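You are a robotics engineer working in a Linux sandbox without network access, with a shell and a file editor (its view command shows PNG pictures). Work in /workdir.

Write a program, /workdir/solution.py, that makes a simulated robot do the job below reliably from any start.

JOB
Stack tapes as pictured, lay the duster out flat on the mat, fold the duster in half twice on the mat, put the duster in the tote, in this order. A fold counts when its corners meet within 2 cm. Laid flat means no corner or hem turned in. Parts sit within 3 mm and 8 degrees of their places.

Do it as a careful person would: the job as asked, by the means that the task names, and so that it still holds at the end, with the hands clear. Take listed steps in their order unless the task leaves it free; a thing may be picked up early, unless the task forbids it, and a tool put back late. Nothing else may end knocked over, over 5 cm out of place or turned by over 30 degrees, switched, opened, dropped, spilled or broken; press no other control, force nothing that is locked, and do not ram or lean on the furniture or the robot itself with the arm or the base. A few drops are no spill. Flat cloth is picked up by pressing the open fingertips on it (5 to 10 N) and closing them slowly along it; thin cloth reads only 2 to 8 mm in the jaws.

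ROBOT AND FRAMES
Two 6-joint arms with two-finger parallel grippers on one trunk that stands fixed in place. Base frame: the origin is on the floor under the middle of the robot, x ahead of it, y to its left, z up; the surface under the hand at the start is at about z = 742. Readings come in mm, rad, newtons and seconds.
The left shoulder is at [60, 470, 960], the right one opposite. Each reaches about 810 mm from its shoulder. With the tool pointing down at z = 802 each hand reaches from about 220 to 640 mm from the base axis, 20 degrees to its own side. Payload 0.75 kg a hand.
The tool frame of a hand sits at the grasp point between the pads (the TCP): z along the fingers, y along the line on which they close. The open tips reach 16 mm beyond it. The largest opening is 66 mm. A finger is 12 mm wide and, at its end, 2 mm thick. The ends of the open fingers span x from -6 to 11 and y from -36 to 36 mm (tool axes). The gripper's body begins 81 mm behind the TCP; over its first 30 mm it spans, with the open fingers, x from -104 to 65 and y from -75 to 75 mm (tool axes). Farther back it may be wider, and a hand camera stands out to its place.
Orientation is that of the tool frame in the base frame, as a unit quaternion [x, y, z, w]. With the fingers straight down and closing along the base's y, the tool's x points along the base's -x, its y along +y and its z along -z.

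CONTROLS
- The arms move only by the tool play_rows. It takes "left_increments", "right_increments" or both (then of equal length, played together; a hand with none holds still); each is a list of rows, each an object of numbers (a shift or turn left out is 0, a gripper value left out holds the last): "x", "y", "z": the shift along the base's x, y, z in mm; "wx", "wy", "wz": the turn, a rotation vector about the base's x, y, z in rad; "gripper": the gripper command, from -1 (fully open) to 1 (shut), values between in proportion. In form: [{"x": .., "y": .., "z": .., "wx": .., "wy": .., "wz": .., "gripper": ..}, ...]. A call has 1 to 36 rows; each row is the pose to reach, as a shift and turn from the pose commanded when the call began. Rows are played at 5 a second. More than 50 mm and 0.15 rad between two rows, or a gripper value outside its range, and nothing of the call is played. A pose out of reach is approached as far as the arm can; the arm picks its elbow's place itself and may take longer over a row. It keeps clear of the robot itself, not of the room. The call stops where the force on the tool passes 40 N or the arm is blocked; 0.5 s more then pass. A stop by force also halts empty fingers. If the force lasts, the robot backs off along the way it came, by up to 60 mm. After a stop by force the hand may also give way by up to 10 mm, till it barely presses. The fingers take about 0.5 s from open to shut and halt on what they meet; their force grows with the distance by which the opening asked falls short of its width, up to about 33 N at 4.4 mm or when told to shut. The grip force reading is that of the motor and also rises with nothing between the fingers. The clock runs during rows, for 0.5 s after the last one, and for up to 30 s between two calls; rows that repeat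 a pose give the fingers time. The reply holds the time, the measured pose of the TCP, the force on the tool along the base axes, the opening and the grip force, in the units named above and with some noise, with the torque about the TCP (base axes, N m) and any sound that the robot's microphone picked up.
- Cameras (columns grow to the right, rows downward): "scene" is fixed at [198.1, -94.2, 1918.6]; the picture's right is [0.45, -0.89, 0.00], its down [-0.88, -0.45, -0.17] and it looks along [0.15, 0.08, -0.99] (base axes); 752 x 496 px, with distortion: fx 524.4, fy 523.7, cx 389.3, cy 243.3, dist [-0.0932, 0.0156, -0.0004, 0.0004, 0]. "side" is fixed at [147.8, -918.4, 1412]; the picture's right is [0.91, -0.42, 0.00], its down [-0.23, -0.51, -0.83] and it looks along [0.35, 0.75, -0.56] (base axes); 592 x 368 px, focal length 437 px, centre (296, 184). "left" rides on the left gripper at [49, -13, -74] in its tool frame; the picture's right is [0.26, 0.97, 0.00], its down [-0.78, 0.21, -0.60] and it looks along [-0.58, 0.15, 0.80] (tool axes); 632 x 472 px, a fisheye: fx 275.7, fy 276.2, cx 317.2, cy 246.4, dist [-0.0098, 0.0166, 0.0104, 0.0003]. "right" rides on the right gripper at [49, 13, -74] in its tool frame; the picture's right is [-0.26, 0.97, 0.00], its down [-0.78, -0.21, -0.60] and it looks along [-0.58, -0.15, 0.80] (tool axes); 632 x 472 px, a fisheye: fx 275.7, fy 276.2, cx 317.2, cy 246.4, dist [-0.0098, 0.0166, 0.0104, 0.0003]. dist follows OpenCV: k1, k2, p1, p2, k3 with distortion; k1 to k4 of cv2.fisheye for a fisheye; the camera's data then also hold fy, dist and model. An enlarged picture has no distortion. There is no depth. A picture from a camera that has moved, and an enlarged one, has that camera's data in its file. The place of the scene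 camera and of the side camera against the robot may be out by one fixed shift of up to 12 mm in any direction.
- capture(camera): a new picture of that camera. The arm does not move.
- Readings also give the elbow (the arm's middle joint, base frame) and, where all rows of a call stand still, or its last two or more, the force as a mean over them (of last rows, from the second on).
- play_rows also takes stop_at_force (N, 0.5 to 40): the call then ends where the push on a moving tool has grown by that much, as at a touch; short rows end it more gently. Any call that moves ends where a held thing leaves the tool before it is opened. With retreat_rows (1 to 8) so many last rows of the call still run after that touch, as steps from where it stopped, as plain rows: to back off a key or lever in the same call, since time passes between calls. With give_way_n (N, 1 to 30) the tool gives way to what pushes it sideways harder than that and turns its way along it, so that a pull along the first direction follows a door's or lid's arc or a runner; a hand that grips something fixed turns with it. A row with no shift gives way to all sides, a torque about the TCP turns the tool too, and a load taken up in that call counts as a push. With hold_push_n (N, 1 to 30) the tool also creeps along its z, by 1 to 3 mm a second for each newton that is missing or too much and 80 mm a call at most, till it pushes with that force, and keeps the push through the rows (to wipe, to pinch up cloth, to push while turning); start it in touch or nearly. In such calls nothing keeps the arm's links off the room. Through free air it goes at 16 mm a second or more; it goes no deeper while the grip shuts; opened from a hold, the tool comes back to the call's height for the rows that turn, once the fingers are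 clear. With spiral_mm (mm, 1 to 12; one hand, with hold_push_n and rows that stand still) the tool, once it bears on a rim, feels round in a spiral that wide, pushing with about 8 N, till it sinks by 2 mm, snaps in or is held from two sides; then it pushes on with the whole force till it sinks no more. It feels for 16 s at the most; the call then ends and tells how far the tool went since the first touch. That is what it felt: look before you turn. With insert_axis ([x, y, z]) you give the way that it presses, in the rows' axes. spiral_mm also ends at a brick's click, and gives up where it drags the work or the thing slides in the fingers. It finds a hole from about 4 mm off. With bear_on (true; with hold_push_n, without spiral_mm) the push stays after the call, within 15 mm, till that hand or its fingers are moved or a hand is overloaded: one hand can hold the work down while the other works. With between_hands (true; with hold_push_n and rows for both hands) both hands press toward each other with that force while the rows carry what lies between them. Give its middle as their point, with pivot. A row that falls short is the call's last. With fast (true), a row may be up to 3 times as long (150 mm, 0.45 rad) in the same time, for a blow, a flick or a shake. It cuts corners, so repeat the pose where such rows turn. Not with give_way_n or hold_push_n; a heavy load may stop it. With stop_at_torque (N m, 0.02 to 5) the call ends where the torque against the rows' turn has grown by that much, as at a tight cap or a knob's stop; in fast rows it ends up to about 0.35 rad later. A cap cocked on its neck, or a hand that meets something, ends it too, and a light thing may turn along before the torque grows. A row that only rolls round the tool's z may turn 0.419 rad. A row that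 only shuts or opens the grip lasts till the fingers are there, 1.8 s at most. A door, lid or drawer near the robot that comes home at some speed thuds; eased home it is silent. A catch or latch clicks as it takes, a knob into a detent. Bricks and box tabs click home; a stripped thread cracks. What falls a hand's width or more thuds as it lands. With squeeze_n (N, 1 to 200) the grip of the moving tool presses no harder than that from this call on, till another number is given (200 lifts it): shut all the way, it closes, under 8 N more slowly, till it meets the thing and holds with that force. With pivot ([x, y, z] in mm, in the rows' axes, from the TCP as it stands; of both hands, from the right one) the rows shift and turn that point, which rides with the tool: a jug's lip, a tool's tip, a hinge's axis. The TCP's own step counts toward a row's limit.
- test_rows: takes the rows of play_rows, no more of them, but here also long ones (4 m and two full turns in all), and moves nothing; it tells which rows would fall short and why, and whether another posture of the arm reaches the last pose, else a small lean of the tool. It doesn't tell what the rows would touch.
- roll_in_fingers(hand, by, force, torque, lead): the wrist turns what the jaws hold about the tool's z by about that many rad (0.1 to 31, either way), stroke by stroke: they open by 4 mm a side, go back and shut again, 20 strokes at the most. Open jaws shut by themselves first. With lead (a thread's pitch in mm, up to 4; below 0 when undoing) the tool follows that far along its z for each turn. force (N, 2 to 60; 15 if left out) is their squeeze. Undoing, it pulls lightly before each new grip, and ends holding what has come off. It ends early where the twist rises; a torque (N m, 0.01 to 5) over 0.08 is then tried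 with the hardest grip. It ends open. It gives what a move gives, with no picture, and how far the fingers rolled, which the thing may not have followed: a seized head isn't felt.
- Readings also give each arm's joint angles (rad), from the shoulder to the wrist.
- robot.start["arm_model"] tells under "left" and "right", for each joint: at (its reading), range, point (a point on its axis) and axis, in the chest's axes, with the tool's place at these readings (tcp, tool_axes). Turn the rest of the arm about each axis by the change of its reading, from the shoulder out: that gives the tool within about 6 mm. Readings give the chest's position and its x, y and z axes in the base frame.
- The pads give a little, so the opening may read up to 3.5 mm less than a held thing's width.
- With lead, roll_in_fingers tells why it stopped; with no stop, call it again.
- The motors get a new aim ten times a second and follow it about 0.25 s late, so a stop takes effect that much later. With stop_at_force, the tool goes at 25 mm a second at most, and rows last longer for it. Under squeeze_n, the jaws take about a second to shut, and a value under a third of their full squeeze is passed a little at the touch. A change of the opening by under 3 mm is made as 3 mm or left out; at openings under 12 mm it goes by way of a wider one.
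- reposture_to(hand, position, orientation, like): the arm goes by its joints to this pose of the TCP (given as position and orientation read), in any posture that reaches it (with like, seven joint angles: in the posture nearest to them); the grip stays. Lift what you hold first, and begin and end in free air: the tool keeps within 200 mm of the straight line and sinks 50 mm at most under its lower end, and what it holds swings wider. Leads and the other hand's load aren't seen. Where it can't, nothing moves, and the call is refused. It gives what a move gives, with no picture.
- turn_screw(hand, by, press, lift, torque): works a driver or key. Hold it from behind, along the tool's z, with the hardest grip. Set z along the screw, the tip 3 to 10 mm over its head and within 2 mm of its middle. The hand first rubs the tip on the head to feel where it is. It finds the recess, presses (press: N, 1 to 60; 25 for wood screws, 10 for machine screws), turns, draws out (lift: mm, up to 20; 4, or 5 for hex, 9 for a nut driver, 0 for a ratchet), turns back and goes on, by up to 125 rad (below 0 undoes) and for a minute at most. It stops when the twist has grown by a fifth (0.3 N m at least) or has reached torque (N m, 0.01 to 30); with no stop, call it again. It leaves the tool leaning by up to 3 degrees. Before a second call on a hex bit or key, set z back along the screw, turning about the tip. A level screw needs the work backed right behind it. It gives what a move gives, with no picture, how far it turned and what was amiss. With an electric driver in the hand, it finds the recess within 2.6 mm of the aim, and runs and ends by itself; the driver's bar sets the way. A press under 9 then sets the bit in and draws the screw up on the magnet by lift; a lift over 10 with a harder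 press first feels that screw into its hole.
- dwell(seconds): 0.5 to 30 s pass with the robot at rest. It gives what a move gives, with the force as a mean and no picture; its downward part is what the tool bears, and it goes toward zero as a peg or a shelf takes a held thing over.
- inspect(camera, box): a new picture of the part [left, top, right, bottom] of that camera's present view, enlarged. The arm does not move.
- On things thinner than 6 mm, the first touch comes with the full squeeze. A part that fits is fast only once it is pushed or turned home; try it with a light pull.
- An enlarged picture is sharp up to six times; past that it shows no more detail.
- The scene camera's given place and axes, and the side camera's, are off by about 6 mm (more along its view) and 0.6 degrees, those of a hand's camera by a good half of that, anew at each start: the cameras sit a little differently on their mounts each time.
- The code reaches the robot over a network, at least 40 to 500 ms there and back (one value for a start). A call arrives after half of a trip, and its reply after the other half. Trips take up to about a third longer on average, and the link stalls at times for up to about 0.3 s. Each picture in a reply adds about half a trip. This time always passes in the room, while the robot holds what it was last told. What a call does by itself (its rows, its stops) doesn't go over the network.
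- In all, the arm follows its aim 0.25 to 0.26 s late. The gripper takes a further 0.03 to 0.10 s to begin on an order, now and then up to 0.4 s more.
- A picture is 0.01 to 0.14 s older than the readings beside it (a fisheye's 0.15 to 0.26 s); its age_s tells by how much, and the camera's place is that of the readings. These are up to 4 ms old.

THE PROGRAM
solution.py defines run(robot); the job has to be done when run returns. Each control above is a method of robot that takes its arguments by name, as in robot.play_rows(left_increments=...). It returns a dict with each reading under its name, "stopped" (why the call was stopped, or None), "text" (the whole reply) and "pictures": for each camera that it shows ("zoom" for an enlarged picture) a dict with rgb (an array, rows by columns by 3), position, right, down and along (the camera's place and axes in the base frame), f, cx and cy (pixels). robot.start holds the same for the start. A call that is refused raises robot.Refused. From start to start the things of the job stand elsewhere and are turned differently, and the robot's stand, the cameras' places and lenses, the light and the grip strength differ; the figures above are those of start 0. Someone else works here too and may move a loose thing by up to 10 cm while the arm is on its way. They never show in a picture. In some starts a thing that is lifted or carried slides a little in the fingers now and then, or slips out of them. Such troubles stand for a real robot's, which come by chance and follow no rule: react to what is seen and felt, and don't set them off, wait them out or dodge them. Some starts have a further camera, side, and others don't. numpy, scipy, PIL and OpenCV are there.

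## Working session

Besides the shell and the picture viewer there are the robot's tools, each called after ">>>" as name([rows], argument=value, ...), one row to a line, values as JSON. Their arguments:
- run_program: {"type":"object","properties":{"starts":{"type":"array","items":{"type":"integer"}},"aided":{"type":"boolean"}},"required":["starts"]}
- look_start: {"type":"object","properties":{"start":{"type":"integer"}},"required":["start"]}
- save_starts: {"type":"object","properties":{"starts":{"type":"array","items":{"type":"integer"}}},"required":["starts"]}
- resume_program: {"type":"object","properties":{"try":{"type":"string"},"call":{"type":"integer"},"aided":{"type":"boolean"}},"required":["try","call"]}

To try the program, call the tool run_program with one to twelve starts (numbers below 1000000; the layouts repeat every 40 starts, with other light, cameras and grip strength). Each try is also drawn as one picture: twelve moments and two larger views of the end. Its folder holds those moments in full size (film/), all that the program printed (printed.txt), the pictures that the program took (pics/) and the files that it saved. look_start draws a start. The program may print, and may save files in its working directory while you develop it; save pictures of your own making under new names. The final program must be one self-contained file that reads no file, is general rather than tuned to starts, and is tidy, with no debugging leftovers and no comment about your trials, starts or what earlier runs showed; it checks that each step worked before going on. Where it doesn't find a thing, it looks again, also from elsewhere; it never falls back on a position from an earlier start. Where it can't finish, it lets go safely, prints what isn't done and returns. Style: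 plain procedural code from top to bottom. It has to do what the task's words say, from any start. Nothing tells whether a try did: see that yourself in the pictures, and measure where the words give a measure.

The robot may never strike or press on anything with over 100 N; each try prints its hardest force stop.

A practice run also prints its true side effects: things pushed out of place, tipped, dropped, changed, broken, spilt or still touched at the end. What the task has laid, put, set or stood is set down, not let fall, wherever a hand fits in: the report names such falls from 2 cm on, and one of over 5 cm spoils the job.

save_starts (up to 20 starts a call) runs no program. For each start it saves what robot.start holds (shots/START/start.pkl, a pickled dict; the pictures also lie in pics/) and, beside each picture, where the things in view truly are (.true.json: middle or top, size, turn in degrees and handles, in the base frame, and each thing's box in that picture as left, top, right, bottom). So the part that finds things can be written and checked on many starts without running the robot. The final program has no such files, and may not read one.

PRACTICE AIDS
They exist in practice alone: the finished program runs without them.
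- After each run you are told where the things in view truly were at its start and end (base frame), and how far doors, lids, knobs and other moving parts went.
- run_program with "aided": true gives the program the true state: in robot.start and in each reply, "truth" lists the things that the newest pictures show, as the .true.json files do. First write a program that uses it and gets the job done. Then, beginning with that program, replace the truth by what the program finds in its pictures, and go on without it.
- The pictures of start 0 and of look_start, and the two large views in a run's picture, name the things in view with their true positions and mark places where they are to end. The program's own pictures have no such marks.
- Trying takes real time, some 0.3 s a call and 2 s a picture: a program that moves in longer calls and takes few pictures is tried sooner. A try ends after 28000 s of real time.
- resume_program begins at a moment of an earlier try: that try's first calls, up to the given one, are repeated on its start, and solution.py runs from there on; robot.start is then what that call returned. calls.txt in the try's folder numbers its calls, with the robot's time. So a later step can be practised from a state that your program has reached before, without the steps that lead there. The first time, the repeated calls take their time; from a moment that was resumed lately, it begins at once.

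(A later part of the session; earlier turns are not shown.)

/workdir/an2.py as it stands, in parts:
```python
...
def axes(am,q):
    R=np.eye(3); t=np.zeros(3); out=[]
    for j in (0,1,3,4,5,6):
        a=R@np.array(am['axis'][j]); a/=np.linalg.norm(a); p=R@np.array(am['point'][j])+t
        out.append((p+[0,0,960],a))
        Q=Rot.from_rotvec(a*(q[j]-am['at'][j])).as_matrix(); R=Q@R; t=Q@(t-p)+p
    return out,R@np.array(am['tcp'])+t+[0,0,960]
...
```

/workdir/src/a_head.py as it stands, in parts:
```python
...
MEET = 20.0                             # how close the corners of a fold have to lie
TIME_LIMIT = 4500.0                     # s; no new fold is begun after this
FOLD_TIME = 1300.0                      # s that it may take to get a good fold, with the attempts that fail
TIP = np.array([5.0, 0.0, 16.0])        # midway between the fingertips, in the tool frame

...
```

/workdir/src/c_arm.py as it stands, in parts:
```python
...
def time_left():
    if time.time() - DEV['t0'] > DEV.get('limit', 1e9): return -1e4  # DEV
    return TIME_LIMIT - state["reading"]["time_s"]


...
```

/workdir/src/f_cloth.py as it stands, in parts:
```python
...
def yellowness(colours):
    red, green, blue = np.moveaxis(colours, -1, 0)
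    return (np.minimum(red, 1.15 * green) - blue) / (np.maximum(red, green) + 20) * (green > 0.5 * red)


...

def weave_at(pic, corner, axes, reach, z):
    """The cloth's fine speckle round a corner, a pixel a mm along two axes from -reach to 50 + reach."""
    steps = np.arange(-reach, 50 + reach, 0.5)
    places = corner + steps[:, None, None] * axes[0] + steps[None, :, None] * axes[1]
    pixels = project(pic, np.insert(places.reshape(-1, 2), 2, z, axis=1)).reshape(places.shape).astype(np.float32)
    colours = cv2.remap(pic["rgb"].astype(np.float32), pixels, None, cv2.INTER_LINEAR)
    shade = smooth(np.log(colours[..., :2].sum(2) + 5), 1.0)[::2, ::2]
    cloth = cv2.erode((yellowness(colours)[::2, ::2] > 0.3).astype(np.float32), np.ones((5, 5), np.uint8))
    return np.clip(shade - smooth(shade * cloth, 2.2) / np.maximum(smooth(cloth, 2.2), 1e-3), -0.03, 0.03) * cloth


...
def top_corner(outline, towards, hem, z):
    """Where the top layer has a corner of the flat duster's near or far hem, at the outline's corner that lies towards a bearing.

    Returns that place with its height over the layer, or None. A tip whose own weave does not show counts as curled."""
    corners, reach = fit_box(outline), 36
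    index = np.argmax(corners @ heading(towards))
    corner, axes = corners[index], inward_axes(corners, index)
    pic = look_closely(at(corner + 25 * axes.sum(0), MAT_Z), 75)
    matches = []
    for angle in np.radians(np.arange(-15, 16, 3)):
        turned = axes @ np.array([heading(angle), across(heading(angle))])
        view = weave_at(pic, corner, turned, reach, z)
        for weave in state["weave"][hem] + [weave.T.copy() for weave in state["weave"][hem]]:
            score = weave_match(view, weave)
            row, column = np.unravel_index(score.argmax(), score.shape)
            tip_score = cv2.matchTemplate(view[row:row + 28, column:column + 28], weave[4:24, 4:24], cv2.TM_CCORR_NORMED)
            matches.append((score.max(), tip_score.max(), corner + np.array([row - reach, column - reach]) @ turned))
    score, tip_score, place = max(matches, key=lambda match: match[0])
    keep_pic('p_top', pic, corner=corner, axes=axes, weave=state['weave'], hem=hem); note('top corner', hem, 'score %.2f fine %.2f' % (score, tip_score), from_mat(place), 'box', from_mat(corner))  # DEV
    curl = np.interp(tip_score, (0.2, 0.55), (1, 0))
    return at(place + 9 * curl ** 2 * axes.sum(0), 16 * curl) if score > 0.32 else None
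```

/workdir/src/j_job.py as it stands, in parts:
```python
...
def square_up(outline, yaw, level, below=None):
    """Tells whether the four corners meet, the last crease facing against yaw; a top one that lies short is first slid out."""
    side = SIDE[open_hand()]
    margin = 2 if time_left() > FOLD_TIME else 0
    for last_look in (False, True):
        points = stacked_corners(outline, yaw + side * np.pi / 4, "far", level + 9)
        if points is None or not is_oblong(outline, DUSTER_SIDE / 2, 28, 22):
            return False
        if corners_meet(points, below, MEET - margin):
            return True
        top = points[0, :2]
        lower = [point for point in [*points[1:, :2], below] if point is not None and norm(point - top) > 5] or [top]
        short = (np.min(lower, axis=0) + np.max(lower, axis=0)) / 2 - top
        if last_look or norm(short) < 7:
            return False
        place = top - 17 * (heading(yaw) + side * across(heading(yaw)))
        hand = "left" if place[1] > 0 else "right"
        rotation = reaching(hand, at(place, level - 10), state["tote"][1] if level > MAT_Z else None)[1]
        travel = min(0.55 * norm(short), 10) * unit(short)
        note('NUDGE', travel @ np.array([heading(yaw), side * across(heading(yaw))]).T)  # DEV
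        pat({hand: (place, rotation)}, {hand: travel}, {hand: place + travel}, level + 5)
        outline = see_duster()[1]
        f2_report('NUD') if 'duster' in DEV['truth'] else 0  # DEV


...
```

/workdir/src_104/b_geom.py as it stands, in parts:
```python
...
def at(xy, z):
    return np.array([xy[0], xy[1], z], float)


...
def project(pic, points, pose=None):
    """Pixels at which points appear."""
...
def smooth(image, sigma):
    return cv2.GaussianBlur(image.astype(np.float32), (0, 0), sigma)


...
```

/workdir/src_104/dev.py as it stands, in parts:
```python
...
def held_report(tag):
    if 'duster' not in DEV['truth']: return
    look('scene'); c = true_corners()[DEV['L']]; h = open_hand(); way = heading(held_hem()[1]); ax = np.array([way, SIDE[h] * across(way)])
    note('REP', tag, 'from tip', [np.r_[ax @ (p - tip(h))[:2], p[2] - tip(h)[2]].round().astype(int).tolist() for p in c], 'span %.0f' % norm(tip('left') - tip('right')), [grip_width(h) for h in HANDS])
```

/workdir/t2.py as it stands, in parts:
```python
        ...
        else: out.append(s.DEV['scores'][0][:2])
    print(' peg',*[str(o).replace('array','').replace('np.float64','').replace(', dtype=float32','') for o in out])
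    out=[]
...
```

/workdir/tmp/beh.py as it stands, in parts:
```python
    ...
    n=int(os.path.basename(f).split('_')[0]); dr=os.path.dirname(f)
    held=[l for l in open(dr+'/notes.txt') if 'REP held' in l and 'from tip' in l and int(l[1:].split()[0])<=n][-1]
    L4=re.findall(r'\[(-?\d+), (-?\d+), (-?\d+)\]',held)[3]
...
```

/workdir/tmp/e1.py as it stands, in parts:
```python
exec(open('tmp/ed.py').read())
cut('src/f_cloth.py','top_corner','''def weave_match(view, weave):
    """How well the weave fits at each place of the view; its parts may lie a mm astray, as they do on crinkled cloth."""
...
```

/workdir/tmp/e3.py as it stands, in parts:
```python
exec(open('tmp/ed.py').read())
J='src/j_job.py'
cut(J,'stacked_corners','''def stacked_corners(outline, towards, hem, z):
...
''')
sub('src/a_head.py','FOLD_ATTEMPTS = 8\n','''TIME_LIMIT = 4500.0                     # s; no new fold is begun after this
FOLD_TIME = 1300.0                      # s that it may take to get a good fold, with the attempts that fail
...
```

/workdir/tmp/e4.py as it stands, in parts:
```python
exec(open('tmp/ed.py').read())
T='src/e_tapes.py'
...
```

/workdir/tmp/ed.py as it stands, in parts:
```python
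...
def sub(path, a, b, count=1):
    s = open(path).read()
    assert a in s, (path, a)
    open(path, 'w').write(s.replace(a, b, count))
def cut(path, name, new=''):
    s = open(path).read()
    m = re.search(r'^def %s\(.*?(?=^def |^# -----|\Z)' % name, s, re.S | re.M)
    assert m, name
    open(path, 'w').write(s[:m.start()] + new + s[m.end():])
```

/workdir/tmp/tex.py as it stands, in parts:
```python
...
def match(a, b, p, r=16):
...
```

```bash
cd /workdir; cp -r src src_107; cat > tmp/e108.py <<'E'
exec(open('tmp/ed.py').read())
cut('src/f_cloth.py','weave_at','''def corner_view(pic, corner, axes, low, high, z):
    """The colours round a corner, two pixels a mm along two axes from low to high."""
    steps = np.arange(low, high, 0.5)
    places = corner + steps[:, None, None] * axes[0] + steps[None, :, None] * axes[1]
    pixels = project(pic, np.insert(places.reshape(-1, 2), 2, z, axis=1)).reshape(places.shape).astype(np.float32)
    return cv2.remap(pic["rgb"].astype(np.float32), pixels, None, cv2.INTER_LINEAR)


def weave_at(pic, corner, axes, reach, z):
    """The cloth's fine speckle round a corner, a pixel a mm along two axes from -reach to 50 + reach."""
    colours = corner_view(pic, corner, axes, -reach, 50 + reach, z)
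    shade = smooth(np.log(colours[..., :2].sum(2) + 5), 1.0)[::2, ::2]
    cloth = cv2.erode((yellowness(colours)[::2, ::2] > 0.3).astype(np.float32), np.ones((5, 5), np.uint8))
    return np.clip(shade - smooth(shade * cloth, 2.2) / np.maximum(smooth(cloth, 2.2), 1e-3), -0.03, 0.03) * cloth


def creasing(pic, corner, axes, z):
    """How steeply the shade changes within a corner, per mm; it does so only where the cloth is turned over or buckled."""
    shade = smooth(np.log(corner_view(pic, corner, axes, 3, 45, z)[..., :2].sum(2) + 5), 1.2)
    return np.percentile(np.hypot(*np.gradient(shade, 0.5))[10:-10, 10:-10], 99)


''')
sub('src/f_cloth.py','''            matches.append((score.max(), tip_score.max(), corner + np.array([row - reach, column - reach]) @ turned))
    score, tip_score, place = max(matches, key=lambda match: match[0])
''','''            matches.append((score.max(), tip_score.max(), corner + np.array([row - reach, column - reach]) @ turned, turned))
    score, tip_score, place, turned = max(matches, key=lambda match: match[0])
    crease = creasing(pic, place, turned, z)
''')
sub('src/f_cloth.py','''    curl = np.interp(tip_score, (0.2, 0.55), (1, 0))
    return at(place + 9 * curl ** 2 * axes.sum(0), 16 * curl) if score > 0.32 else None''','''    curl = max(np.interp(tip_score, (0.2, 0.55), (1, 0)), np.interp(crease, (0.048, 0.075), (0, 1)))
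    return at(place + 9 * curl ** 2 * axes.sum(0), 16 * curl) if score > 0.32 and crease < 0.11 else None''')
sub('src/f_cloth.py','''Returns that place with its height over the layer, or None. A tip whose own weave does not show counts as curled."""''','''Returns that place with its height over the layer, or None if it is not seen or is turned over.
    A tip whose own weave does not show counts as curled."""''')
E
python3 tmp/e108.py; cat tmp/ed.py; grep -n "def creasing" -B16 -A12 src/f_cloth.py | head -50; cat src/h_spread.py
```

```text
import re
def sub(path, a, b, count=1):
    s = open(path).read()
    assert a in s, (path, a)
    open(path, 'w').write(s.replace(a, b, count))
def cut(path, name, new=''):
    s = open(path).read()
    m = re.search(r'^def %s\(.*?(?=^def |^# -----|\Z)' % name, s, re.S | re.M)
    assert m, name
    open(path, 'w').write(s[:m.start()] + new + s[m.end():])
135-def corner_view(pic, corner, axes, low, high, z):
136-    """The colours round a corner, two pixels a mm along two axes from low to high."""
137-    steps = np.arange(low, high, 0.5)
138-    places = corner + steps[:, None, None] * axes[0] + steps[None, :, None] * axes[1]
139-    pixels = project(pic, np.insert(places.reshape(-1, 2), 2, z, axis=1)).reshape(places.shape).astype(np.float32)
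140-    return cv2.remap(pic["rgb"].astype(np.float32), pixels, None, cv2.INTER_LINEAR)
141-
142-
143-def weave_at(pic, corner, axes, reach, z):
144-    """The cloth's fine speckle round a corner, a pixel a mm along two axes from -reach to 50 + reach."""
145-    colours = corner_view(pic, corner, axes, -reach, 50 + reach, z)
146-    shade = smooth(np.log(colours[..., :2].sum(2) + 5), 1.0)[::2, ::2]
147-    cloth = cv2.erode((yellowness(colours)[::2, ::2] > 0.3).astype(np.float32), np.ones((5, 5), np.uint8))
148-    return np.clip(shade - smooth(shade * cloth, 2.2) / np.maximum(smooth(cloth, 2.2), 1e-3), -0.03, 0.03) * cloth
149-
150-
151:def creasing(pic, corner, axes, z):
152-    """How steeply the shade changes within a corner, per mm; it does so only where the cloth is turned over or buckled."""
153-    shade = smooth(np.log(corner_view(pic, corner, axes, 3, 45, z)[..., :2].sum(2) + 5), 1.2)
154-    return np.percentile(np.hypot(*np.gradient(shade, 0.5))[10:-10, 10:-10], 99)
155-
156-
157-def inward_axes(corners, index):
158-    """The directions of the two sides that leave a box's corner, at right angles."""
159-    first = unit(unit(corners[(index + 1) % 4] - corners[index]) - across(unit(corners[index - 1] - corners[index])))
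160-    return np.array([first, across(first)])
161-
162-
163-def note_weave(outline):
# ---------------------------------------------------------------- laying the duster flat

def hem_spot(outline, index):
    return spot_at(outline, index, 0.45)


def first_plan(hand, outline, merit, least, spot=hem_spot, top_only=False):
    """The hand's grip at the best point of the outline that it reaches and whose merit passes least, or None."""
    for place in state["missed"]:
        merit = merit - 0.4 * (norm(outline - place) < 35)
    for index in 5 * np.argsort(-merit[::5]):
        if merit[index] < least:
            break
        plan = plan_grip(hand, outline, spot(outline, index), HEM_SPAN / 2 + (5 if top_only else -GRIP_MARGIN))
        if plan:
            note('choose', hand, 'merit %.2f of %.2f' % (merit[index], merit.max()))  # DEV
            return plan
    return None


def loose_end(hand, outline, hems, top_only=False):
    """A grip on a bare hem beside a corner, or else at the end that sticks out most; or None."""
    square = np.exp(-((angles_along(outline, 16) - 1.65) / 0.4) ** 2)
    corner = square * np.sqrt(np.roll(hems, 20) * np.roll(hems, -20))
    beside = np.max([np.roll(corner, sense * step) for sense in (-1, 1) for step in range(INSET - 6, INSET + 3)], axis=0)
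    out = norm(outline - outline.mean(0))
    return (first_plan(hand, outline, np.sqrt(hems * beside) * (0.5 + out / 400), 0.3, top_only=top_only)
            or first_plan(hand, outline, out / 200 + 0.25 * square, -1, spot_at, top_only))


def top_of_stack(outline, corner):
    """The left hand's grip on the top layer beside a corner where the duster's own corners lie stacked; or None."""
    return first_plan("left", outline, -abs(norm(outline - corner) - INSET), -8, top_only=True)
def fetch(plan):
    """The right hand draws the duster to where the left one reaches it."""
    if not take({"right": plan}):
        return give_up(["right"])
    goal = at((on_mat(nearest() + 55, 0)[0], 90), MAT_Z + 10)
    carry({"right": [tip("right") + 160 * UP, goal + 160 * UP, goal]}, {"right": outward("right", goal)})
    release(["right"])


def trail_left(yaw):
    """The left hand hangs the duster up and trails it down leftward, which lays its lowest part bare."""
    start = at((on_mat(nearest() + 60, 0)[0], max(-140, on_mat(0, -185)[1])), MAT_Z + 420)
    end = at(start[:2] + (0, 550), MAT_Z + 22)
    top = at(tip("left")[:2] + 0.45 * (start - tip("left"))[:2], MAT_Z + 460)
    if not carry({"left": line(tip("left"), top, 4) + line(top, start, 4)}, {"left": yaw}, 35, 5):
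        return False
    bend = start + (0, 130, -45)
    return carry({"left": line(start, bend, 2) + line(bend, end, 6)}, {"left": yaw}, 25, 1)


def open_out(plan):
    """Hold the duster by two hems and trail it down doubled askew, which lays a whole hem bare."""
    state["bunched"] = False
    if not take({"left": plan}):
        return give_up(["left"])
    yaws = sorted((0.0, -2.7), key=lambda yaw: abs(yaw - hand_yaw("left"))) + [-1.3]
    for yaw, least in zip(yaws, (0.45, 0.35, 0.15)):
        if not trail_left(yaw):
            return give_up(["left"])
        DEV['tag'] = 'T%.1f' % yaw  # DEV
        pic, outline = see_duster(["right"])
        DEV['tag'] = ''  # DEV
        apart = norm(outline - tip("left")[:2])
        note('tail %.0f' % apart.max())  # DEV
        if apart.max() < 0.9 * DUSTER_SIDE:
            state["bunched"] = True
            break
        merit = hem_likeness(pic, outline) * np.interp(apart, (180, 250, 350, 410), (0, 1, 1, 0.35))
        second = first_plan("right", outline, merit, least)
        if second and take({"right": second}):
            return spread(False, True)
        if second:
            give_up(["right"])
            park(["right"])
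    release(["left"])


def pull(hand):
    """The force across the arm's plane, where the joints' friction hardly shows."""
    force = np.array(state["reading"].get(hand + "_mean force", state["reading"][hand + "_wrist_force"]))
    return -SIDE[hand] * force[:2] @ across(heading(outward(hand, tip(hand))))


def carry_both(stops, span, yaws, step=25.0, rest=0):
    """Take the hands, span apart across the mat, through stops (x and y on the mat, height)."""
    return carry({hand: [at(on_mat(x, y + SIDE[hand] * span / 2), MAT_Z + height) for x, y, height in stops] for hand in HANDS},
                 yaws, step, rest)


def farthest(y, span, height):
    """How far ahead on the mat both hands get, span apart about y; no farther than it takes to trail the duster down."""
    for x in range(205, 100, -10):
        points = {hand: at(on_mat(x, y + SIDE[hand] * span / 2), MAT_Z + height) for hand in HANDS}
        if all(in_reach(hand, reaching(hand, point), 4) for hand, point in points.items()):
            break
    return x


def spread(by_hem, away):
    """Lift the duster with both hands, draw it taut and trail it down over the mat, toward the robot or away from it."""
    held = (tip("left") - tip("right"))[:2]
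    middle, span = (tip("left") + tip("right"))[:2] / 2, norm(held) - 6
    swing = wrap(state["mat"][1] + np.pi / 2 - bearing(held))
    yaws = {hand: hand_yaw(hand) + swing for hand in HANDS}
    free = DUSTER_SIDE - 20
    side = np.clip(-state["mat"][0][1], -12, 12) if by_hem and span > WIDE_HOLD - 12 else max(25, 20 - state["mat"][0][1])
    high = on_mat(-60, side)
    routes = {hand: [at(middle + share ** 2 * (high - middle) + SIDE[hand] * span / 2 * heading(bearing(held) + swing * share ** 2),
                        MAT_Z + (free + 30) * min(1, 1.3 * share)) for share in np.linspace(0.15, 1, 7)] for hand in HANDS}
    if not carry(routes, yaws, 30, 3):
        return give_up()
    while span < 1.45 * DUSTER_SIDE and pull("left") + pull("right") < 2.5 and holds_cloth(HANDS):
        note('  span', round(span), round(norm(tip('left') - tip('right')), 1), 'pull %.1f %.1f' % (pull('left'), pull('right')), grip_width('left'), grip_width('right'))  # DEV
        span += 9
        carry_both([(-60, side, free + 30)], span, yaws, 30, 2)
    span = norm(tip("left") - tip("right")) - 3
    note('taut', round(span), 'away', away, 'swing %.2f' % swing, 'pull %.1f %.1f' % (pull('left'), pull('right')))  # DEV
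    near = nearest() + TAB
    if away:
        end = near + min(DUSTER_SIDE, DUSTER_SIDE ** 2 / (span + INSET)) - 2 * TAB
        approach = [(-222, side, free + 30), (-222, side, end - near - 10)]
        trail = [(-120, side, end - near - 35), (end - 25, side, 32)]
    else:
        end, far = near, farthest(side, span, free + 30)
        approach = [(far, side, free + 30), (far - 10, side, free + 8)]
        trail = [(far - 120, side, free - 25), (end + 25, side, 32)]
    if not carry_both(approach, span, yaws, 25, 3):
        return give_up()
    for hand in HANDS:
        trust_reading(hand, 0.5)
    carry_both(trail, span, yaws, 22)
    for hand in HANDS:
        trust_reading(hand)
    carry_both([(end, side, 14)], span, yaws, 12, 1)
    for hand in HANDS: show(hand, 'down %s' % from_mat(tip(hand)))  # DEV
    release()


def hem_grips(outline, hems, least):
    """Grips for both hands on one straight hem, least mm or more apart along it; or None."""
    count, options, plans = len(outline), [], {}
    flaws = 1.5 * np.maximum(abs(angles_along(outline, INSET + 6) - np.pi), 0.3) ** 2 - 0.3 * hems
    for place in state["missed"]:
        flaws += 0.25 * (norm(outline - place) < 16)
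    for first in range(0, count, 5):
        for last in np.arange(first + least, first + 280, 5) % count:
            hem = stretch(outline, first, last)
            length, likeness = norm(hem[-1] - hem[0]), stretch(hems, first, last).mean()
            if 0.9 * len(hem) < length < DUSTER_SIDE - 2 * INSET + 6 and likeness > 0.38 and bulge(hem) < 24:
                facing = across(unit(hem[-1] - hem[0]))[0]
                options.append((length / 200 + likeness + 0.15 * facing - flaws[first] - flaws[last], first, last))
    for merit, first, last in sorted(options, reverse=True):
        if merit < 1.4:
            break
        lean = round(parting_lean(norm(outline[first] - outline[last])), 1)
        for ends in ((first, last), (last, first)):
            if abs(wrap(bearing(outline[ends[0]] - outline[ends[1]]) - np.pi / 2)) < 1.9:
                for hand, index in zip(HANDS, ends):
                    if (hand, index, lean) not in plans:
                        plans[hand, index, lean] = plan_grip(hand, outline, hem_spot(outline, index), least=lean)
                pair = [plans[hand, index, lean] for hand, index in zip(HANDS, ends)]
                if all(pair) and keep_apart(*(tip_pose(at(plan[1], MAT_Z), plan[2]) for plan in pair)):
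                    note('hem merit %.2f of %.2f' % (merit, max(options)[0]), 'length %.0f' % norm(outline[first] - outline[last]), 'like %.2f' % stretch(hems, first, last).mean())  # DEV
                    return dict(zip(HANDS, pair))
    note('no hem', max(options, default=None))  # DEV
    return None


def pat_dent(outline, treated):
    """Pat out the deepest dent of the outline that was not treated twice; tells whether there was one."""
    depths = depths_in(outline, fit_box(outline))
    depths *= sum((norm(outline - place) < 45 for place in treated), np.zeros(len(outline))) < 2
    index = depths.argmax()
    plans = {hand: plan_grip(hand, outline, spot_at(outline, index, 0.3), 17) for hand in HANDS}
    plans = sorted(((plan, hand) for hand, plan in plans.items() if plan), key=lambda option: option[0][0])
    if depths[index] < 7.5 or not plans:
        return False
    (_, place, rotation, way), hand = plans[0]
    treated.append(outline[index])
    note('PAT', 'pat', hand, outline[index].round().tolist(), 'depth %.1f %.1f' % (depths[index], depths[index]), 'lean %.2f' % norm(tilt_of(rotation)))  # DEV
    pat({hand: (place, rotation)}, {hand: np.clip(2 * depths[index], 12, 26) * way}, {hand: place - 5 * way})
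    return True


def near_hem_is_clean(outline):
    """Whether the hem that faces the robot lies whole, straight and where both hands reach it upright."""
    ends = near_end(outline)
    first, last = (norm(outline - ends[hand]).argmin() for hand in HANDS)
    return (max(norm(outline - corner).min() for corner in ends.values()) < 20 and bulge(stretch(outline, first, last)) < 16
            and abs(norm(ends["left"] - ends["right"]) - DUSTER_SIDE) < 22 and abs(hem_yaw(ends)) < 0.4
            and all(nearest() - 22 < from_mat(corner)[0] < nearest() + 70 for corner in ends.values()))


def lay_flat():
    """Open the duster step by step until it lies flat on the mat; its outline."""
    rounds, spreads, touch_ups, least_hold, patted, respread_last = 0, 0, 0, 170, [], False
    while time_left() > -300:
        pic, outline = see_duster()
        slack, stack = min(2.5 * touch_ups, 10), state.pop("stack", None)
        if lies_flat(outline, 9 + slack):
            return outline
        if lies_flat(outline, 30) and len(patted) < 4 and pat_dent(outline, patted):
            continue
        if lies_flat(outline, 12 + slack):
            return outline
        hems, nearly, patted = hem_likeness(pic, outline), openness(outline) > 0.85, []
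        respread_last = openness(outline) > 0.8 and not respread_last and near_hem_is_clean(outline)
        if respread_last:
            note('ACTION', 'respread')  # DEV
            touch_ups += nearly
            respread(outline)
            continue
        plans = stack is None and spreads < (5 if nearly else 3) and (hem_grips(outline, hems, WIDE_HOLD) or hem_grips(outline, hems, least_hold))
        note('ACTION', 'hem' if plans else 'open')  # DEV
        if plans:
            spreads, touch_ups = spreads + 1, touch_ups + nearly
            if take(plans):
                least_hold = WIDE_HOLD
                spread(True, (outline.mean(0) - tip("right")[:2]) @ across((tip("left") - tip("right"))[:2]) > 0)
            else:
                give_up()
            continue
        rounds, spreads, least_hold = rounds + 1, 0, 170
        plan = stack is not None and top_of_stack(outline, stack) or loose_end("left", outline, hems, state["bunched"] or rounds % 4 == 0)
        if plan:
            open_out(plan)
        elif loose_end("right", outline, hems):
            fetch(loose_end("right", outline, hems))
        else:
            break
    raise Unfinished("the duster could not be laid flat")
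```

```bash
cd /workdir; cat src/g_grip.py
```

```text
# ---------------------------------------------------------------- taking hold of the duster

def parting_lean(span):
    """How far two hands lean toward each other so that their bodies keep apart with the fingertips span apart."""
    return np.interp(span, (120, 240), (0.55, 0))


def keep_apart(left, right):
    """Whether the grippers at these poses leave a gap between them."""
    axis = at(unit((left[0] - right[0])[:2]), 0)
    return ((left[0] + GRIPPER_HULL @ left[1].T) @ axis).min() > ((right[0] + GRIPPER_HULL @ right[1].T) @ axis).max() + 8


def nearest():
    """The least x on the mat at which a hem can be taken, clear of the robot's body and of the mat's rim."""
    return max(-154, BODY_FRONT_X + 100 - state["mat"][0][0])


def spot_at(outline, index, freedom=0.8):
    """A place just inside the outline, the bearing that leads inward there, and how far a grip may turn from it."""
    point, before, after = (outline[(index + step) % len(outline)] for step in (0, -28, 28))
    inward = across(unit(unit(after - point) + unit(point - before)))
    return point + (17 if freedom > 0.6 else 10) * inward, bearing(inward), freedom


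def plan_grip(hand, outline, spot, inside=HEM_SPAN / 2 - GRIP_MARGIN, least=0.0):
    """The best way for the hand to take the cloth at a spot: (cost, place, rotation, inward direction), or None.

    The place lies inside mm within the edge, and the hand leans by least or more."""
    anchor, middle, freedom = spot
    polygon, options = outline.astype(np.float32), []
    for angle in middle + np.linspace(-freedom, freedom, 9):
        way = heading(angle)
        depth = next((d for d in range(40) if cv2.pointPolygonTest(polygon, tuple(anchor - d * way), False) < 0), 40)
        place = anchor + (inside - depth) * way
        yaw = outward(hand, place) + wrap(angle + np.pi / 2 - outward(hand, place), np.pi)
        lean = least_lean(hand, at(place, MAT_Z), yaw, most=0.72, spare=12)
        lean = lean if lean is None else max(lean, least)
        on_table = from_mat(place)[0] > -MAT_HALF[0] - 5
        if lean is not None and on_table and clear_of_body(tip_pose(at(place, MAT_Z), turn(at(-0.08 * across(way), 0)) @ tool(yaw, lean))):
            options.append((lean + 0.4 * abs(angle - middle), place, tool(yaw, lean), way))
    return min(options, key=lambda option: option[0]) if options else None


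def holds_cloth(hands):
    return all(0.4 < grip_width(hand) < 20 for hand in hands)


def roll_of(hand):
    """The slope of the line between the two fingertips."""
    return np.arcsin(where(hand)[1][2, 1])


def press(rolls, push, rows=3):
    """Press the fingertips on the cloth at these slopes; returns each hand's slope and height."""
    paths = {}
    for hand, roll in rolls.items():
        place, rotation = aimed(hand)
        axis = unit(np.cross(rotation[:, 1], UP))
        paths[hand] = [tip_pose(place + rotation @ TIP, turn(np.clip(roll - roll_of(hand), -0.14, 0.14) * axis) @ rotation)] * rows
    play(paths, hold_push_n=push, insert_axis=[0, 0, -1])
    return {hand: np.array([roll_of(hand), tip(hand)[2]]) for hand in rolls}


def bed_fingers(hands, push=7.0):
    """Rock the pressing hands to find the slope at which they sink lowest, where both fingertips bear."""
    rolls = {hand: 0.0 for hand in hands}
    press(rolls, push, 7)
    for _ in range(2):
        up, down = (press({hand: rolls[hand] + rock for hand in hands}, push) for rock in (0.065, -0.065))
        shifts = {hand: (up[hand][0] + down[hand][0]) / 2 - (up[hand][1] - down[hand][1]) / grip_width(hand) - rolls[hand] for hand in hands}
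        rolls = {hand: rolls[hand] + np.clip(shifts[hand], -0.07, 0.07) for hand in hands}
        note('bed', {h: (np.degrees([up[h][0], down[h][0], rolls[h]]).round(1).tolist(), round(float(up[h][1]), 2), round(float(down[h][1]), 2)) for h in hands})  # DEV
        if max(map(abs, shifts.values())) < 0.04:
            break
    for _ in range(3):
        press(rolls, push)
        if max(abs(roll_of(hand) - rolls[hand]) for hand in hands) < 0.01:
            break


def hover(grips, opening):
    """Bring the fingertips over their places (hand: (xy, rotation))."""
    routes = {}
    for hand, (xy, rotation) in grips.items():
        above = at(xy - 90 * rotation[:2, 2], MAT_Z + 150)
        routes[hand] = [leaning(hand, above, rotation), leaning(hand, at(xy, MAT_Z + 60), rotation)]
    return move(routes, rest=1, widths={hand: opening for hand in grips})


def touch_down(grips):
    """Lower the fingertips onto their places (hand: (xy, rotation)) and bed them; tells whether they got there."""
    for height in (32, 15, 1):
        for hand in grips:
            trust_reading(hand)
        if not move({hand: [tip_pose(at(xy, MAT_Z + height), rotation)] for hand, (xy, rotation) in grips.items()}, step=12):
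            return False
    for hand in grips: show(hand, 'near %s' % (tip(hand) - at(grips[hand][0], MAT_Z)))  # DEV
    bed_fingers(grips)
    return True


def shut_and_lift(hands):
    """Shut the fingers and raise the hands clear; tells whether every hand has the cloth."""
    set_grip({hand: 0.0 for hand in hands}, 1)
    move({hand: [leaning(hand, aimed(hand)[0] + aimed(hand)[1] @ TIP + 45 * UP, aimed(hand)[1])] for hand in hands}, step=12, rest=1)
    for hand in hands:
        trust_reading(hand)
        show(hand, 'lifted')  # DEV
    return holds_cloth(hands)


def pinch_up(hands):
    """Close the pressing fingers slowly, which gathers the top layer, and lift."""
    for _ in range(4):
        start = max(map(grip_width, hands)) - 4
        openings = np.linspace(max(start, 12), 12, max(1, round((start - 7) / 5)))
        if play({hand: [aimed(hand)] * len(openings) for hand in hands}, {hand: openings for hand in hands}):
            break
        play({hand: [aimed(hand)] * 4 for hand in hands}, hold_push_n=7, insert_axis=[0, 0, -1])
    for hand in hands: show(hand, 'pinched')  # DEV
    return shut_and_lift(hands)


def outer_finger(hand, way):
    """The tip of the finger that lies against the direction way."""
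    closing = where(hand)[1][:, 1]
    return tip(hand) - np.sign(closing[:2] @ way) * grip_width(hand) / 2 * closing


def scissor(ways, travels, steps):
    """Press with each hand's finger that lies against its direction and move it by the hand's travel.

    Each step gives the share of that travel, the opening and the roll that lifts the other finger."""
    starts = {hand: (outer_finger(hand, way), where(hand)[1]) for hand, way in ways.items()}
    trace = {hand: [] for hand in ways}  # DEV
    for share, opening, roll in steps:
        paths = {}
        for hand, way in ways.items():
            start, rotation = starts[hand]
            rolled = turn(at(-roll * across(way), 0)) @ rotation
            finger = at(start[:2] + share * travels[hand], outer_finger(hand, way)[2])
            paths[hand] = [leaning(hand, finger + np.sign(rolled[:2, 1] @ way) * opening / 2 * rolled[:, 1], rolled)] * 3
        play(paths, {hand: opening for hand in ways}, hold_push_n=4, insert_axis=[0, 0, -1])
        for hand, way in ways.items(): d = outer_finger(hand, way) - starts[hand][0]; e = d[:2] - share * travels[hand]; trace[hand].append('%.0f/%.0f/%.0f' % (e @ way, e @ across(way), d[2]))  # DEV
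    note('swept', {h: ' '.join(t) for h, t in trace.items()})  # DEV


def sweep_up(inward, span=HEM_SPAN):
    """While one finger pins the cloth, the other sweeps up every layer of its edge (hand: direction into the cloth); then lift."""
    scissor(inward, {hand: (span - 8) * way for hand, way in inward.items()}, line((0, span, 0), (1, 12, 0.12), 6))
    return shut_and_lift(inward)


def take(plans, sweep=None):
    """Carry out planned grips (hand: plan), by a pinch or by a sweep that wide; tells whether every hand has the cloth."""
    grips = {hand: plan[1:3] for hand, plan in plans.items()}
    note('take', {h: (from_mat(p[1]).round().tolist(), round(float(np.degrees(bearing(p[3])))), round(float(norm(tilt_of(p[2]))), 2)) for h, p in plans.items()}, sweep)  # DEV
    held = (hover(grips, sweep or HEM_SPAN) and touch_down(grips)
            and (sweep_up({hand: plan[3] for hand, plan in plans.items()}, sweep) if sweep else pinch_up(plans)))
    state["missed"] = [] if held else state["missed"] + [plan[1] for plan in plans.values()]
    return held


def shifted(hand, by, height):
    """The hand's pose with the fingertips moved by a plane vector and set to a height over the mat."""
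    place, rotation = aimed(hand)
    return tip_pose(at((place + rotation @ TIP)[:2] + by, MAT_Z + height), rotation)


def slide(goals):
    """Draw the top layer along under the pressing fingertips until they are at goals (hand: xy)."""
    for _ in range(4):
        rest = {hand: goal - tip(hand)[:2] for hand, goal in goals.items()}
        longest = max(map(norm, rest.values()))
        if longest < 2:
            break
        shares = np.minimum(np.arange(1, longest / 6 + 2) * 6 / longest, 1)
        if not play({hand: [shifted(hand, share * rest[hand], tip(hand)[2] - MAT_Z) for share in shares] for hand in goals},
                    hold_push_n=DEV.get('push', 3), insert_axis=[0, 0, -1]):
            break


def come_down(grips, ways, level):
    """Bring the shut fingertips down on places (hand: (xy, rotation)) at this level, aslant along ways; tells whether they got there."""
    for height, lead in ((50, 7), (24, 7), (13, 7), (2, 0)):
        over = {hand: (xy - lead * unit(ways[hand]), rotation) for hand, (xy, rotation) in grips.items()}
        if not (hover(over, 0) if height == 50 else move({hand: [tip_pose(at(xy, level + height), rotation)] for hand, (xy, rotation) in over.items()}, 8)):
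            return False
        for hand in grips:
            trust_reading(hand, height > 20)
    return True
def pat(grips, draws, goals, level=MAT_Z):
    """Flatten the cloth at places (hand: (xy, rotation)) with shut fingers, then draw these spots to goals.

    The fingertips first go on by draws (hand: plane vector), so that a curled edge trails behind them."""
    if not come_down(grips, draws, level):
        return
    play({hand: [aimed(hand)] * 3 for hand in grips}, hold_push_n=DEV.get('push', 3), insert_axis=[0, 0, -1])
    landed = {hand: tip(hand)[:2] - grips[hand][0] for hand in grips}
    z0 = {hand: round(tip(hand)[2] - MAT_Z, 1) for hand in grips}  # DEV
    slide({hand: grips[hand][0] + landed[hand] + draws[hand] for hand in grips})
    z1 = {hand: round(tip(hand)[2] - MAT_Z, 1) for hand in grips}  # DEV
    for hand in grips: snap(hand, 'pat', (190, 110, 450, 310)) if DEV.get('patpics') else 0  # DEV
    slide({hand: goals[hand] + landed[hand] for hand in grips})
    for hand in grips: note('patted', hand, 'landed', landed[hand], 'miss', tip(hand)[:2] - goals[hand] - landed[hand], 'z', z0[hand], z1[hand], round(tip(hand)[2] - MAT_Z, 1))  # DEV
    move({hand: [shifted(hand, 0, 50)] for hand in grips}, 15)


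def hand_yaw(hand):
    """The hand's yaw, counted from its arm's bearing so that it tells how far the wrist is wound."""
    place, rotation = aimed(hand)
    return outward(hand, place) + wrap(yaw_of(rotation) - outward(hand, place))


def carry(routes, yaws, step=25.0, rest=0):
    """Take the fingertips through points (hand: list), turning the hands evenly to yaws; tells whether they still hold."""
    poses = {}
    for hand, points in routes.items():
        start = hand_yaw(hand)
        poses[hand] = []
        for index, point in enumerate(points):
            twist = np.clip(start + (index + 1) / len(points) * (yaws[hand] - start) - outward(hand, point), -2.6, 2.6)
            gap = (routes.get(OTHER[hand], points)[index] - point)[:2]
            rotation = tool(outward(hand, point) + twist, parting_lean(norm(gap)) * (len(routes) > 1), bearing(gap))
            poses[hand].append(leaning(hand, point, rotation))
    move(poses, step, rest)
    return holds_cloth(routes)


def release(hands=HANDS):
    """Open the fingers slowly and draw the hands back, up and apart."""
    openings = np.linspace(14, 30, 3)
    play({hand: [aimed(hand)] * len(openings) for hand in hands}, {hand: openings for hand in hands})
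    routes = {}
    for hand in hands:
        place, rotation = aimed(hand)
        point = place + rotation @ TIP
        away = 45 * unit((point - tip(OTHER[hand]))[:2]) * (len(hands) > 1)
        routes[hand] = [leaning(hand, point + 60 * UP, rotation), leaning(hand, point + at(away - 70 * rotation[:2, 2], 130), rotation)]
    move(routes, 20)


def give_up(hands=HANDS):
    """Set down whatever the hands still hold and let go of it."""
    note('GIVE UP', {h: grip_width(h) for h in hands})  # DEV
    holding = [hand for hand in hands if 0.3 < grip_width(hand) < 20 and tip(hand)[2] > MAT_Z + 15]
    empty = [hand for hand in hands if hand not in holding]
    if empty:
        release(empty)
    if holding:
        park(empty)
        middle = np.mean([tip(hand) for hand in holding], axis=0)
        shift = at((on_mat(nearest() + 80, 0)[0], 0) - middle[:2], 0) * (middle[2] > MAT_Z + 100)
        carry({hand: [tip(hand) + shift, at(tip(hand) + shift, MAT_Z + 18)] for hand in holding}, {hand: hand_yaw(hand) for hand in holding})
        release(holding)
```

```bash
cd /workdir; grep -hE "REP held [0-9]|behind|top short|hold \{" runs/107_*/notes.txt | grep -A2 -B1 -E "REP held" | grep -vE "^--" | cut -d']' -f2- | sed -E 's/REP held //; s/from tip//; s/np.float64//g' | cut -c1-150 | paste - - - | awk '{$1=$1};1' | cut -c1-260
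```

```text
hold {'reach': {'left': 23.3, 'right': 22.9}, 'inset': {'left': 8.3, 'right': 11.8}} 132 29 [[296, 8, -39], [267, -11, -31], [-2, 3, 7], [-1, 1, 6]] span 133 [1.9, 1.6] behind 0.00 1.6
hold {'reach': {'left': 21.3, 'right': 22.1}, 'inset': {'left': 19.0, 'right': 22.9}} 272 hold {'reach': {'left': 22.3, 'right': 21.8}, 'inset': {'left': 7.7, 'right': 24.4}} 128 29 [[288, 24, -32], [284, 25, -30], [-2, 12, -4], [-9, 18, -11]] span 127 [3.1, 2
behind 0.00 2.1 hold {'reach': {'left': 22.6, 'right': 21.0}, 'inset': {'left': 20.9, 'right': 28.0}} 261 hold {'reach': {'left': 22.1, 'right': 22.2}, 'inset': {'left': 10.3, 'right': 26.3}} 124
29 [[287, 23, -29], [278, 22, -19], [-5, 25, 9], [2, 20, -9]] span 128 [1.6, 2.2] behind 0.00 2.2 hold {'reach': {'left': 20.7, 'right': 19.8}, 'inset': {'left': 19.6, 'right': 20.2}} 268
hold {'reach': {'left': 18.5, 'right': 20.6}, 'inset': {'left': 22.1, 'right': 9.8}} 129 29 [[292, 39, -29], [292, 32, -26], [-1, 1, 4], [-2, 13, 3]] span 133 [1.7, 2.0] behind 0.00 1.7
hold {'reach': {'left': 22.0, 'right': 20.8}, 'inset': {'left': 33.3, 'right': 34.2}} 239 hold {'reach': {'left': 23.3, 'right': 21.0}, 'inset': {'left': 8.3, 'right': 18.5}} 119 29 [[286, 16, -36], [286, 11, -16], [-1, 12, -5], [0, 17, -7]] span 121 [1.6, 2.1
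behind 0.00 2.1 hold {'reach': {'left': 19.2, 'right': 18.7}, 'inset': {'left': 18.2, 'right': 18.3}} 279 hold {'reach': {'left': 20.7, 'right': 23.9}, 'inset': {'left': 19.0, 'right': 13.1}} 129
29 [[294, 15, -32], [289, 7, -31], [-2, 3, 7], [0, 10, -1]] span 129 [2.5, 2.9] behind 0.00 2.5 hold {'reach': {'left': 18.6, 'right': 19.7}, 'inset': {'left': 18.3, 'right': 18.1}} 275
hold {'reach': {'left': 21.7, 'right': 23.3}, 'inset': {'left': 16.0, 'right': 7.4}} 122 29 [[293, 22, -33], [293, 18, -31], [-3, 15, 7], [-15, 10, -39]] span 121 [2.0, 2.0] behind 1.00 2.0
top short 5.1 hold {'reach': {'left': 24.9, 'right': 29.5}, 'inset': {'left': 19.5, 'right': 9.9}} 128 35 [[298, 5, -30], [287, 12, -28], [0, 6, -1], [-12, 11, -38]] span 130 [2.5, 1.6]
behind 1.00 2.5 top short 4.2 hold {'reach': {'left': 29.4, 'right': 31.5}, 'inset': {'left': 19.2, 'right': 8.0}} 131
41 [[291, -4, -22], [260, 33, -27], [-1, 1, 1], [-22, 8, -30]] span 137 [2.2, 1.6] behind 0.63 2.0 hold {'reach': {'left': 20.7, 'right': 23.6}, 'inset': {'left': 18.8, 'right': 17.7}} 275
hold {'reach': {'left': 20.0, 'right': 25.6}, 'inset': {'left': 27.9, 'right': 11.0}} 100 29 [[253, 98, -28], [260, 92, -24], [-2, 21, 11], [-3, 9, -2]] span 110 [3.1, 2.9] behind 0.18 3.1
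hold {'reach': {'left': 19.3, 'right': 19.7}, 'inset': {'left': 17.5, 'right': 18.3}} 277 hold {'reach': {'left': 29.6, 'right': 19.6}, 'inset': {'left': 8.4, 'right': 18.8}} 119 29 [[290, 30, -35], [284, 19, -33], [-1, 14, 9], [0, 10, 1]] span 119 [2.9, 2.9]
behind 0.00 2.9 hold {'reach': {'left': 22.2, 'right': 26.1}, 'inset': {'left': 38.9, 'right': 26.8}} 248 hold {'reach': {'left': 26.4, 'right': 20.7}, 'inset': {'left': 10.1, 'right': 26.2}} 122
29 [[280, 0, -17], [279, 2, -14], [-3, 1, 11], [-5, 19, 5]] span 125 [1.7, 3.3] behind 0.00 3.3 hold {'reach': {'left': 22.1, 'right': 25.0}, 'inset': {'left': 22.0, 'right': 19.2}} 272
hold {'reach': {'left': 23.7, 'right': 22.3}, 'inset': {'left': 8.1, 'right': 17.2}} 134 29 [[284, 14, -28], [289, -2, -29], [-3, -1, 14], [-1, 8, 2]] span 133 [1.7, 2.6] behind 0.00 2.6
hold {'reach': {'left': 19.6, 'right': 18.2}, 'inset': {'left': 19.4, 'right': 18.0}} 271 hold {'reach': {'left': 21.6, 'right': 18.5}, 'inset': {'left': 9.5, 'right': 19.3}} 131 29 [[289, 18, -33], [288, 13, -20], [-1, 16, 10], [-2, 8, 6]] span 136 [1.6, 2.7]
behind 0.00 2.7 hold {'reach': {'left': 20.8, 'right': 19.2}, 'inset': {'left': 17.5, 'right': 18.6}} 277 hold {'reach': {'left': 23.3, 'right': 20.7}, 'inset': {'left': 8.5, 'right': 18.7}} 123
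29 [[298, -2, -38], [292, 7, -36], [-2, 6, 14], [-16, 6, -40]] span 126 [2.2, 1.9] behind 1.00 1.9 top short 0.0
hold {'reach': {'left': 32.3, 'right': 24.5}, 'inset': {'left': 7.0, 'right': 17.2}} 130 35 [[302, -23, -38], [289, -5, -39], [-1, 12, 22], [-10, 8, -35]] span 133 [2.2, 2.1] behind 0.85 2.1
hold {'reach': {'left': 20.7, 'right': 18.3}, 'inset': {'left': 19.5, 'right': 18.6}} 272 hold {'reach': {'left': 21.4, 'right': 21.5}, 'inset': {'left': 10.5, 'right': 21.3}} 128 29 [[291, 27, -35], [288, 22, -29], [-1, 19, 8], [-19, 11, -36]] span 131 [1.8, 
behind 1.00 1.3 top short 6.4 hold {'reach': {'left': 31.8, 'right': 24.4}, 'inset': {'left': 9.8, 'right': 20.9}} 127
35 [[294, 2, -33], [289, -2, -30], [-1, 12, 20], [1, 11, 2]] span 128 [2.7, 1.9] behind 0.00 1.9 hold {'reach': {'left': 21.2, 'right': 20.2}, 'inset': {'left': 20.6, 'right': 18.9}} 271
hold {'reach': {'left': 23.2, 'right': 19.0}, 'inset': {'left': 14.6, 'right': 22.2}} 124 29 [[287, 33, -27], [288, 28, -29], [-2, 9, 8], [-25, 12, -33]] span 128 [2.2, 1.6] behind 1.00 1.6
top short 6.6 hold {'reach': {'left': 30.7, 'right': 23.8}, 'inset': {'left': 9.3, 'right': 16.6}} 133 35 [[297, -2, -34], [286, 14, -39], [-4, -2, 18], [-15, 7, -40]] span 134 [2.2, 1.9]
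behind 0.99 1.9 hold {'reach': {'left': 21.0, 'right': 19.3}, 'inset': {'left': 21.1, 'right': 21.1}} 271 hold {'reach': {'left': 21.3, 'right': 19.4}, 'inset': {'left': 9.0, 'right': 18.1}} 119
29 [[290, 26, -35], [288, 19, -21], [-3, 14, 8], [-4, 11, 3]] span 120 [2.6, 2.6] behind 0.00 2.6 hold {'reach': {'left': 19.3, 'right': 21.9}, 'inset': {'left': 23.0, 'right': 31.2}} 260
hold {'reach': {'left': 22.1, 'right': 24.1}, 'inset': {'left': 21.8, 'right': 8.9}} 129 29 [[288, 32, -32], [283, 35, -27], [-1, 16, 10], [-7, 18, -3]] span 131 [1.9, 1.9] behind 0.00 1.9
hold {'reach': {'left': 18.7, 'right': 18.6}, 'inset': {'left': 18.7, 'right': 18.6}} 274 hold {'reach': {'left': 21.0, 'right': 22.3}, 'inset': {'left': 9.3, 'right': 19.3}} 128 29 [[289, 20, -38], [289, 20, -33], [-3, 13, 9], [-2, 18, -3]] span 130 [2.3, 3.0
behind 0.00 2.1 hold {'reach': {'left': 21.5, 'right': 23.0}, 'inset': {'left': 22.7, 'right': 22.8}} 269 hold {'reach': {'left': 28.6, 'right': 26.8}, 'inset': {'left': 8.5, 'right': 15.2}} 124
29 [[284, 21, -32], [289, 18, -26], [0, 17, -2], [-4, 12, 9]] span 127 [3.0, 2.8] behind 0.00 2.8
```

```bash
cd /workdir; grep -l EXC runs/10[2-7]_*/printed.txt | head; grep -h "Stopped" runs/10[2-7]_*/printed.txt | sort | uniq -c; grep -n "DEV" src/[a-j]_*.py | grep -v "# DEV$" | cut -c1-190
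cat > tmp/e109.py <<'E'
exec(open('tmp/ed.py').read())
sub('src/j_job.py','''    margin = 2 if time_left() > FOLD_TIME else 0
''','''    margin = np.interp(time_left(), (0.2 * FOLD_TIME, FOLD_TIME), (0, HIDDEN_MARGIN))
''')
sub('src/a_head.py','''TIME_LIMIT = 4500.0                     # s; no new fold is begun after this
FOLD_TIME = 1300.0                      # s that it may take to get a good fold, with the attempts that fail
''','''HIDDEN_MARGIN = 5.0                     # kept from that for the layers that cannot be seen, while there is time to fold again
TIME_LIMIT = 5400.0                     # s; no new fold is begun after this
FOLD_TIME = 1600.0                      # s that it may take to get a good fold, with the attempts that fail
''')
E
python3 tmp/e109.py; cat chk.py
```

```text
runs/105_start8/printed.txt
     29 Stopped: the duster could not be laid flat
      1 Stopped: the mat was not found
      1 Stopped: the red tape could not be put on the peg
src/g_grip.py:180:                    hold_push_n=DEV.get('push', 3), insert_axis=[0, 0, -1]):
src/g_grip.py:199:    play({hand: [aimed(hand)] * 3 for hand in grips}, hold_push_n=DEV.get('push', 3), insert_axis=[0, 0, -1])
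src/i_fold.py:194:    top = hem_at((corners["left"] + corners["right"]) / 2 + DEV.get('shear', 3) * SIDE[open_hand()] * across(heading(yaw)), yaw)
src/i_fold.py:197:    if not lay_on(top, -1, DEV.get('tab1', TAB + 3), 0.5):
src/i_fold.py:217:    back = np.clip(room, 190, DEV.get('back', 250))
src/i_fold.py:243:    tab = 0.6 * reach + DEV.get('tab', 6)
src/i_fold.py:246:    aside = DEV.get('aside', 4) * SIDE[first] * across(heading(yaw))
src/j_job.py:73:    for sweep in DEV.get('sweeps', (29, 35, 41)):
import ast, builtins, sys
src = open('solution.py').read(); tree = ast.parse(src)
top = set(dir(builtins))
for n in ast.walk(tree):
    if isinstance(n, (ast.Import, ast.ImportFrom)): top |= {(a.asname or a.name).split('.')[0] for a in n.names}
for n in tree.body:
    if isinstance(n, (ast.FunctionDef, ast.ClassDef)): top.add(n.name)
    elif isinstance(n, ast.Assign): top |= {x.id for t in n.targets for x in ast.walk(t) if isinstance(x, ast.Name)}
used = set()
for f in tree.body:
    names = {x.id for x in ast.walk(f) if isinstance(x, ast.Name) and isinstance(x.ctx, ast.Load)}; used |= names
    if isinstance(f, (ast.FunctionDef, ast.ClassDef)):
        local = {x.id for x in ast.walk(f) if isinstance(x, ast.Name) and not isinstance(x.ctx, ast.Load)} | {x.arg for x in ast.walk(f) if isinstance(x, ast.arg)} | {x.name for x in ast.walk(f) if isinstance(x, (ast.FunctionDef, ast.ExceptHandler))}
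        if names - local - top: print('undefined in', f.name, names - local - top)
        if len(sys.argv) > 1 and local - names - {f.name, '_', None}: print('unused local in', f.name, local - names - {f.name, '_'})
if len(sys.argv) > 1: print('unused', top - used - set(dir(builtins)))
```

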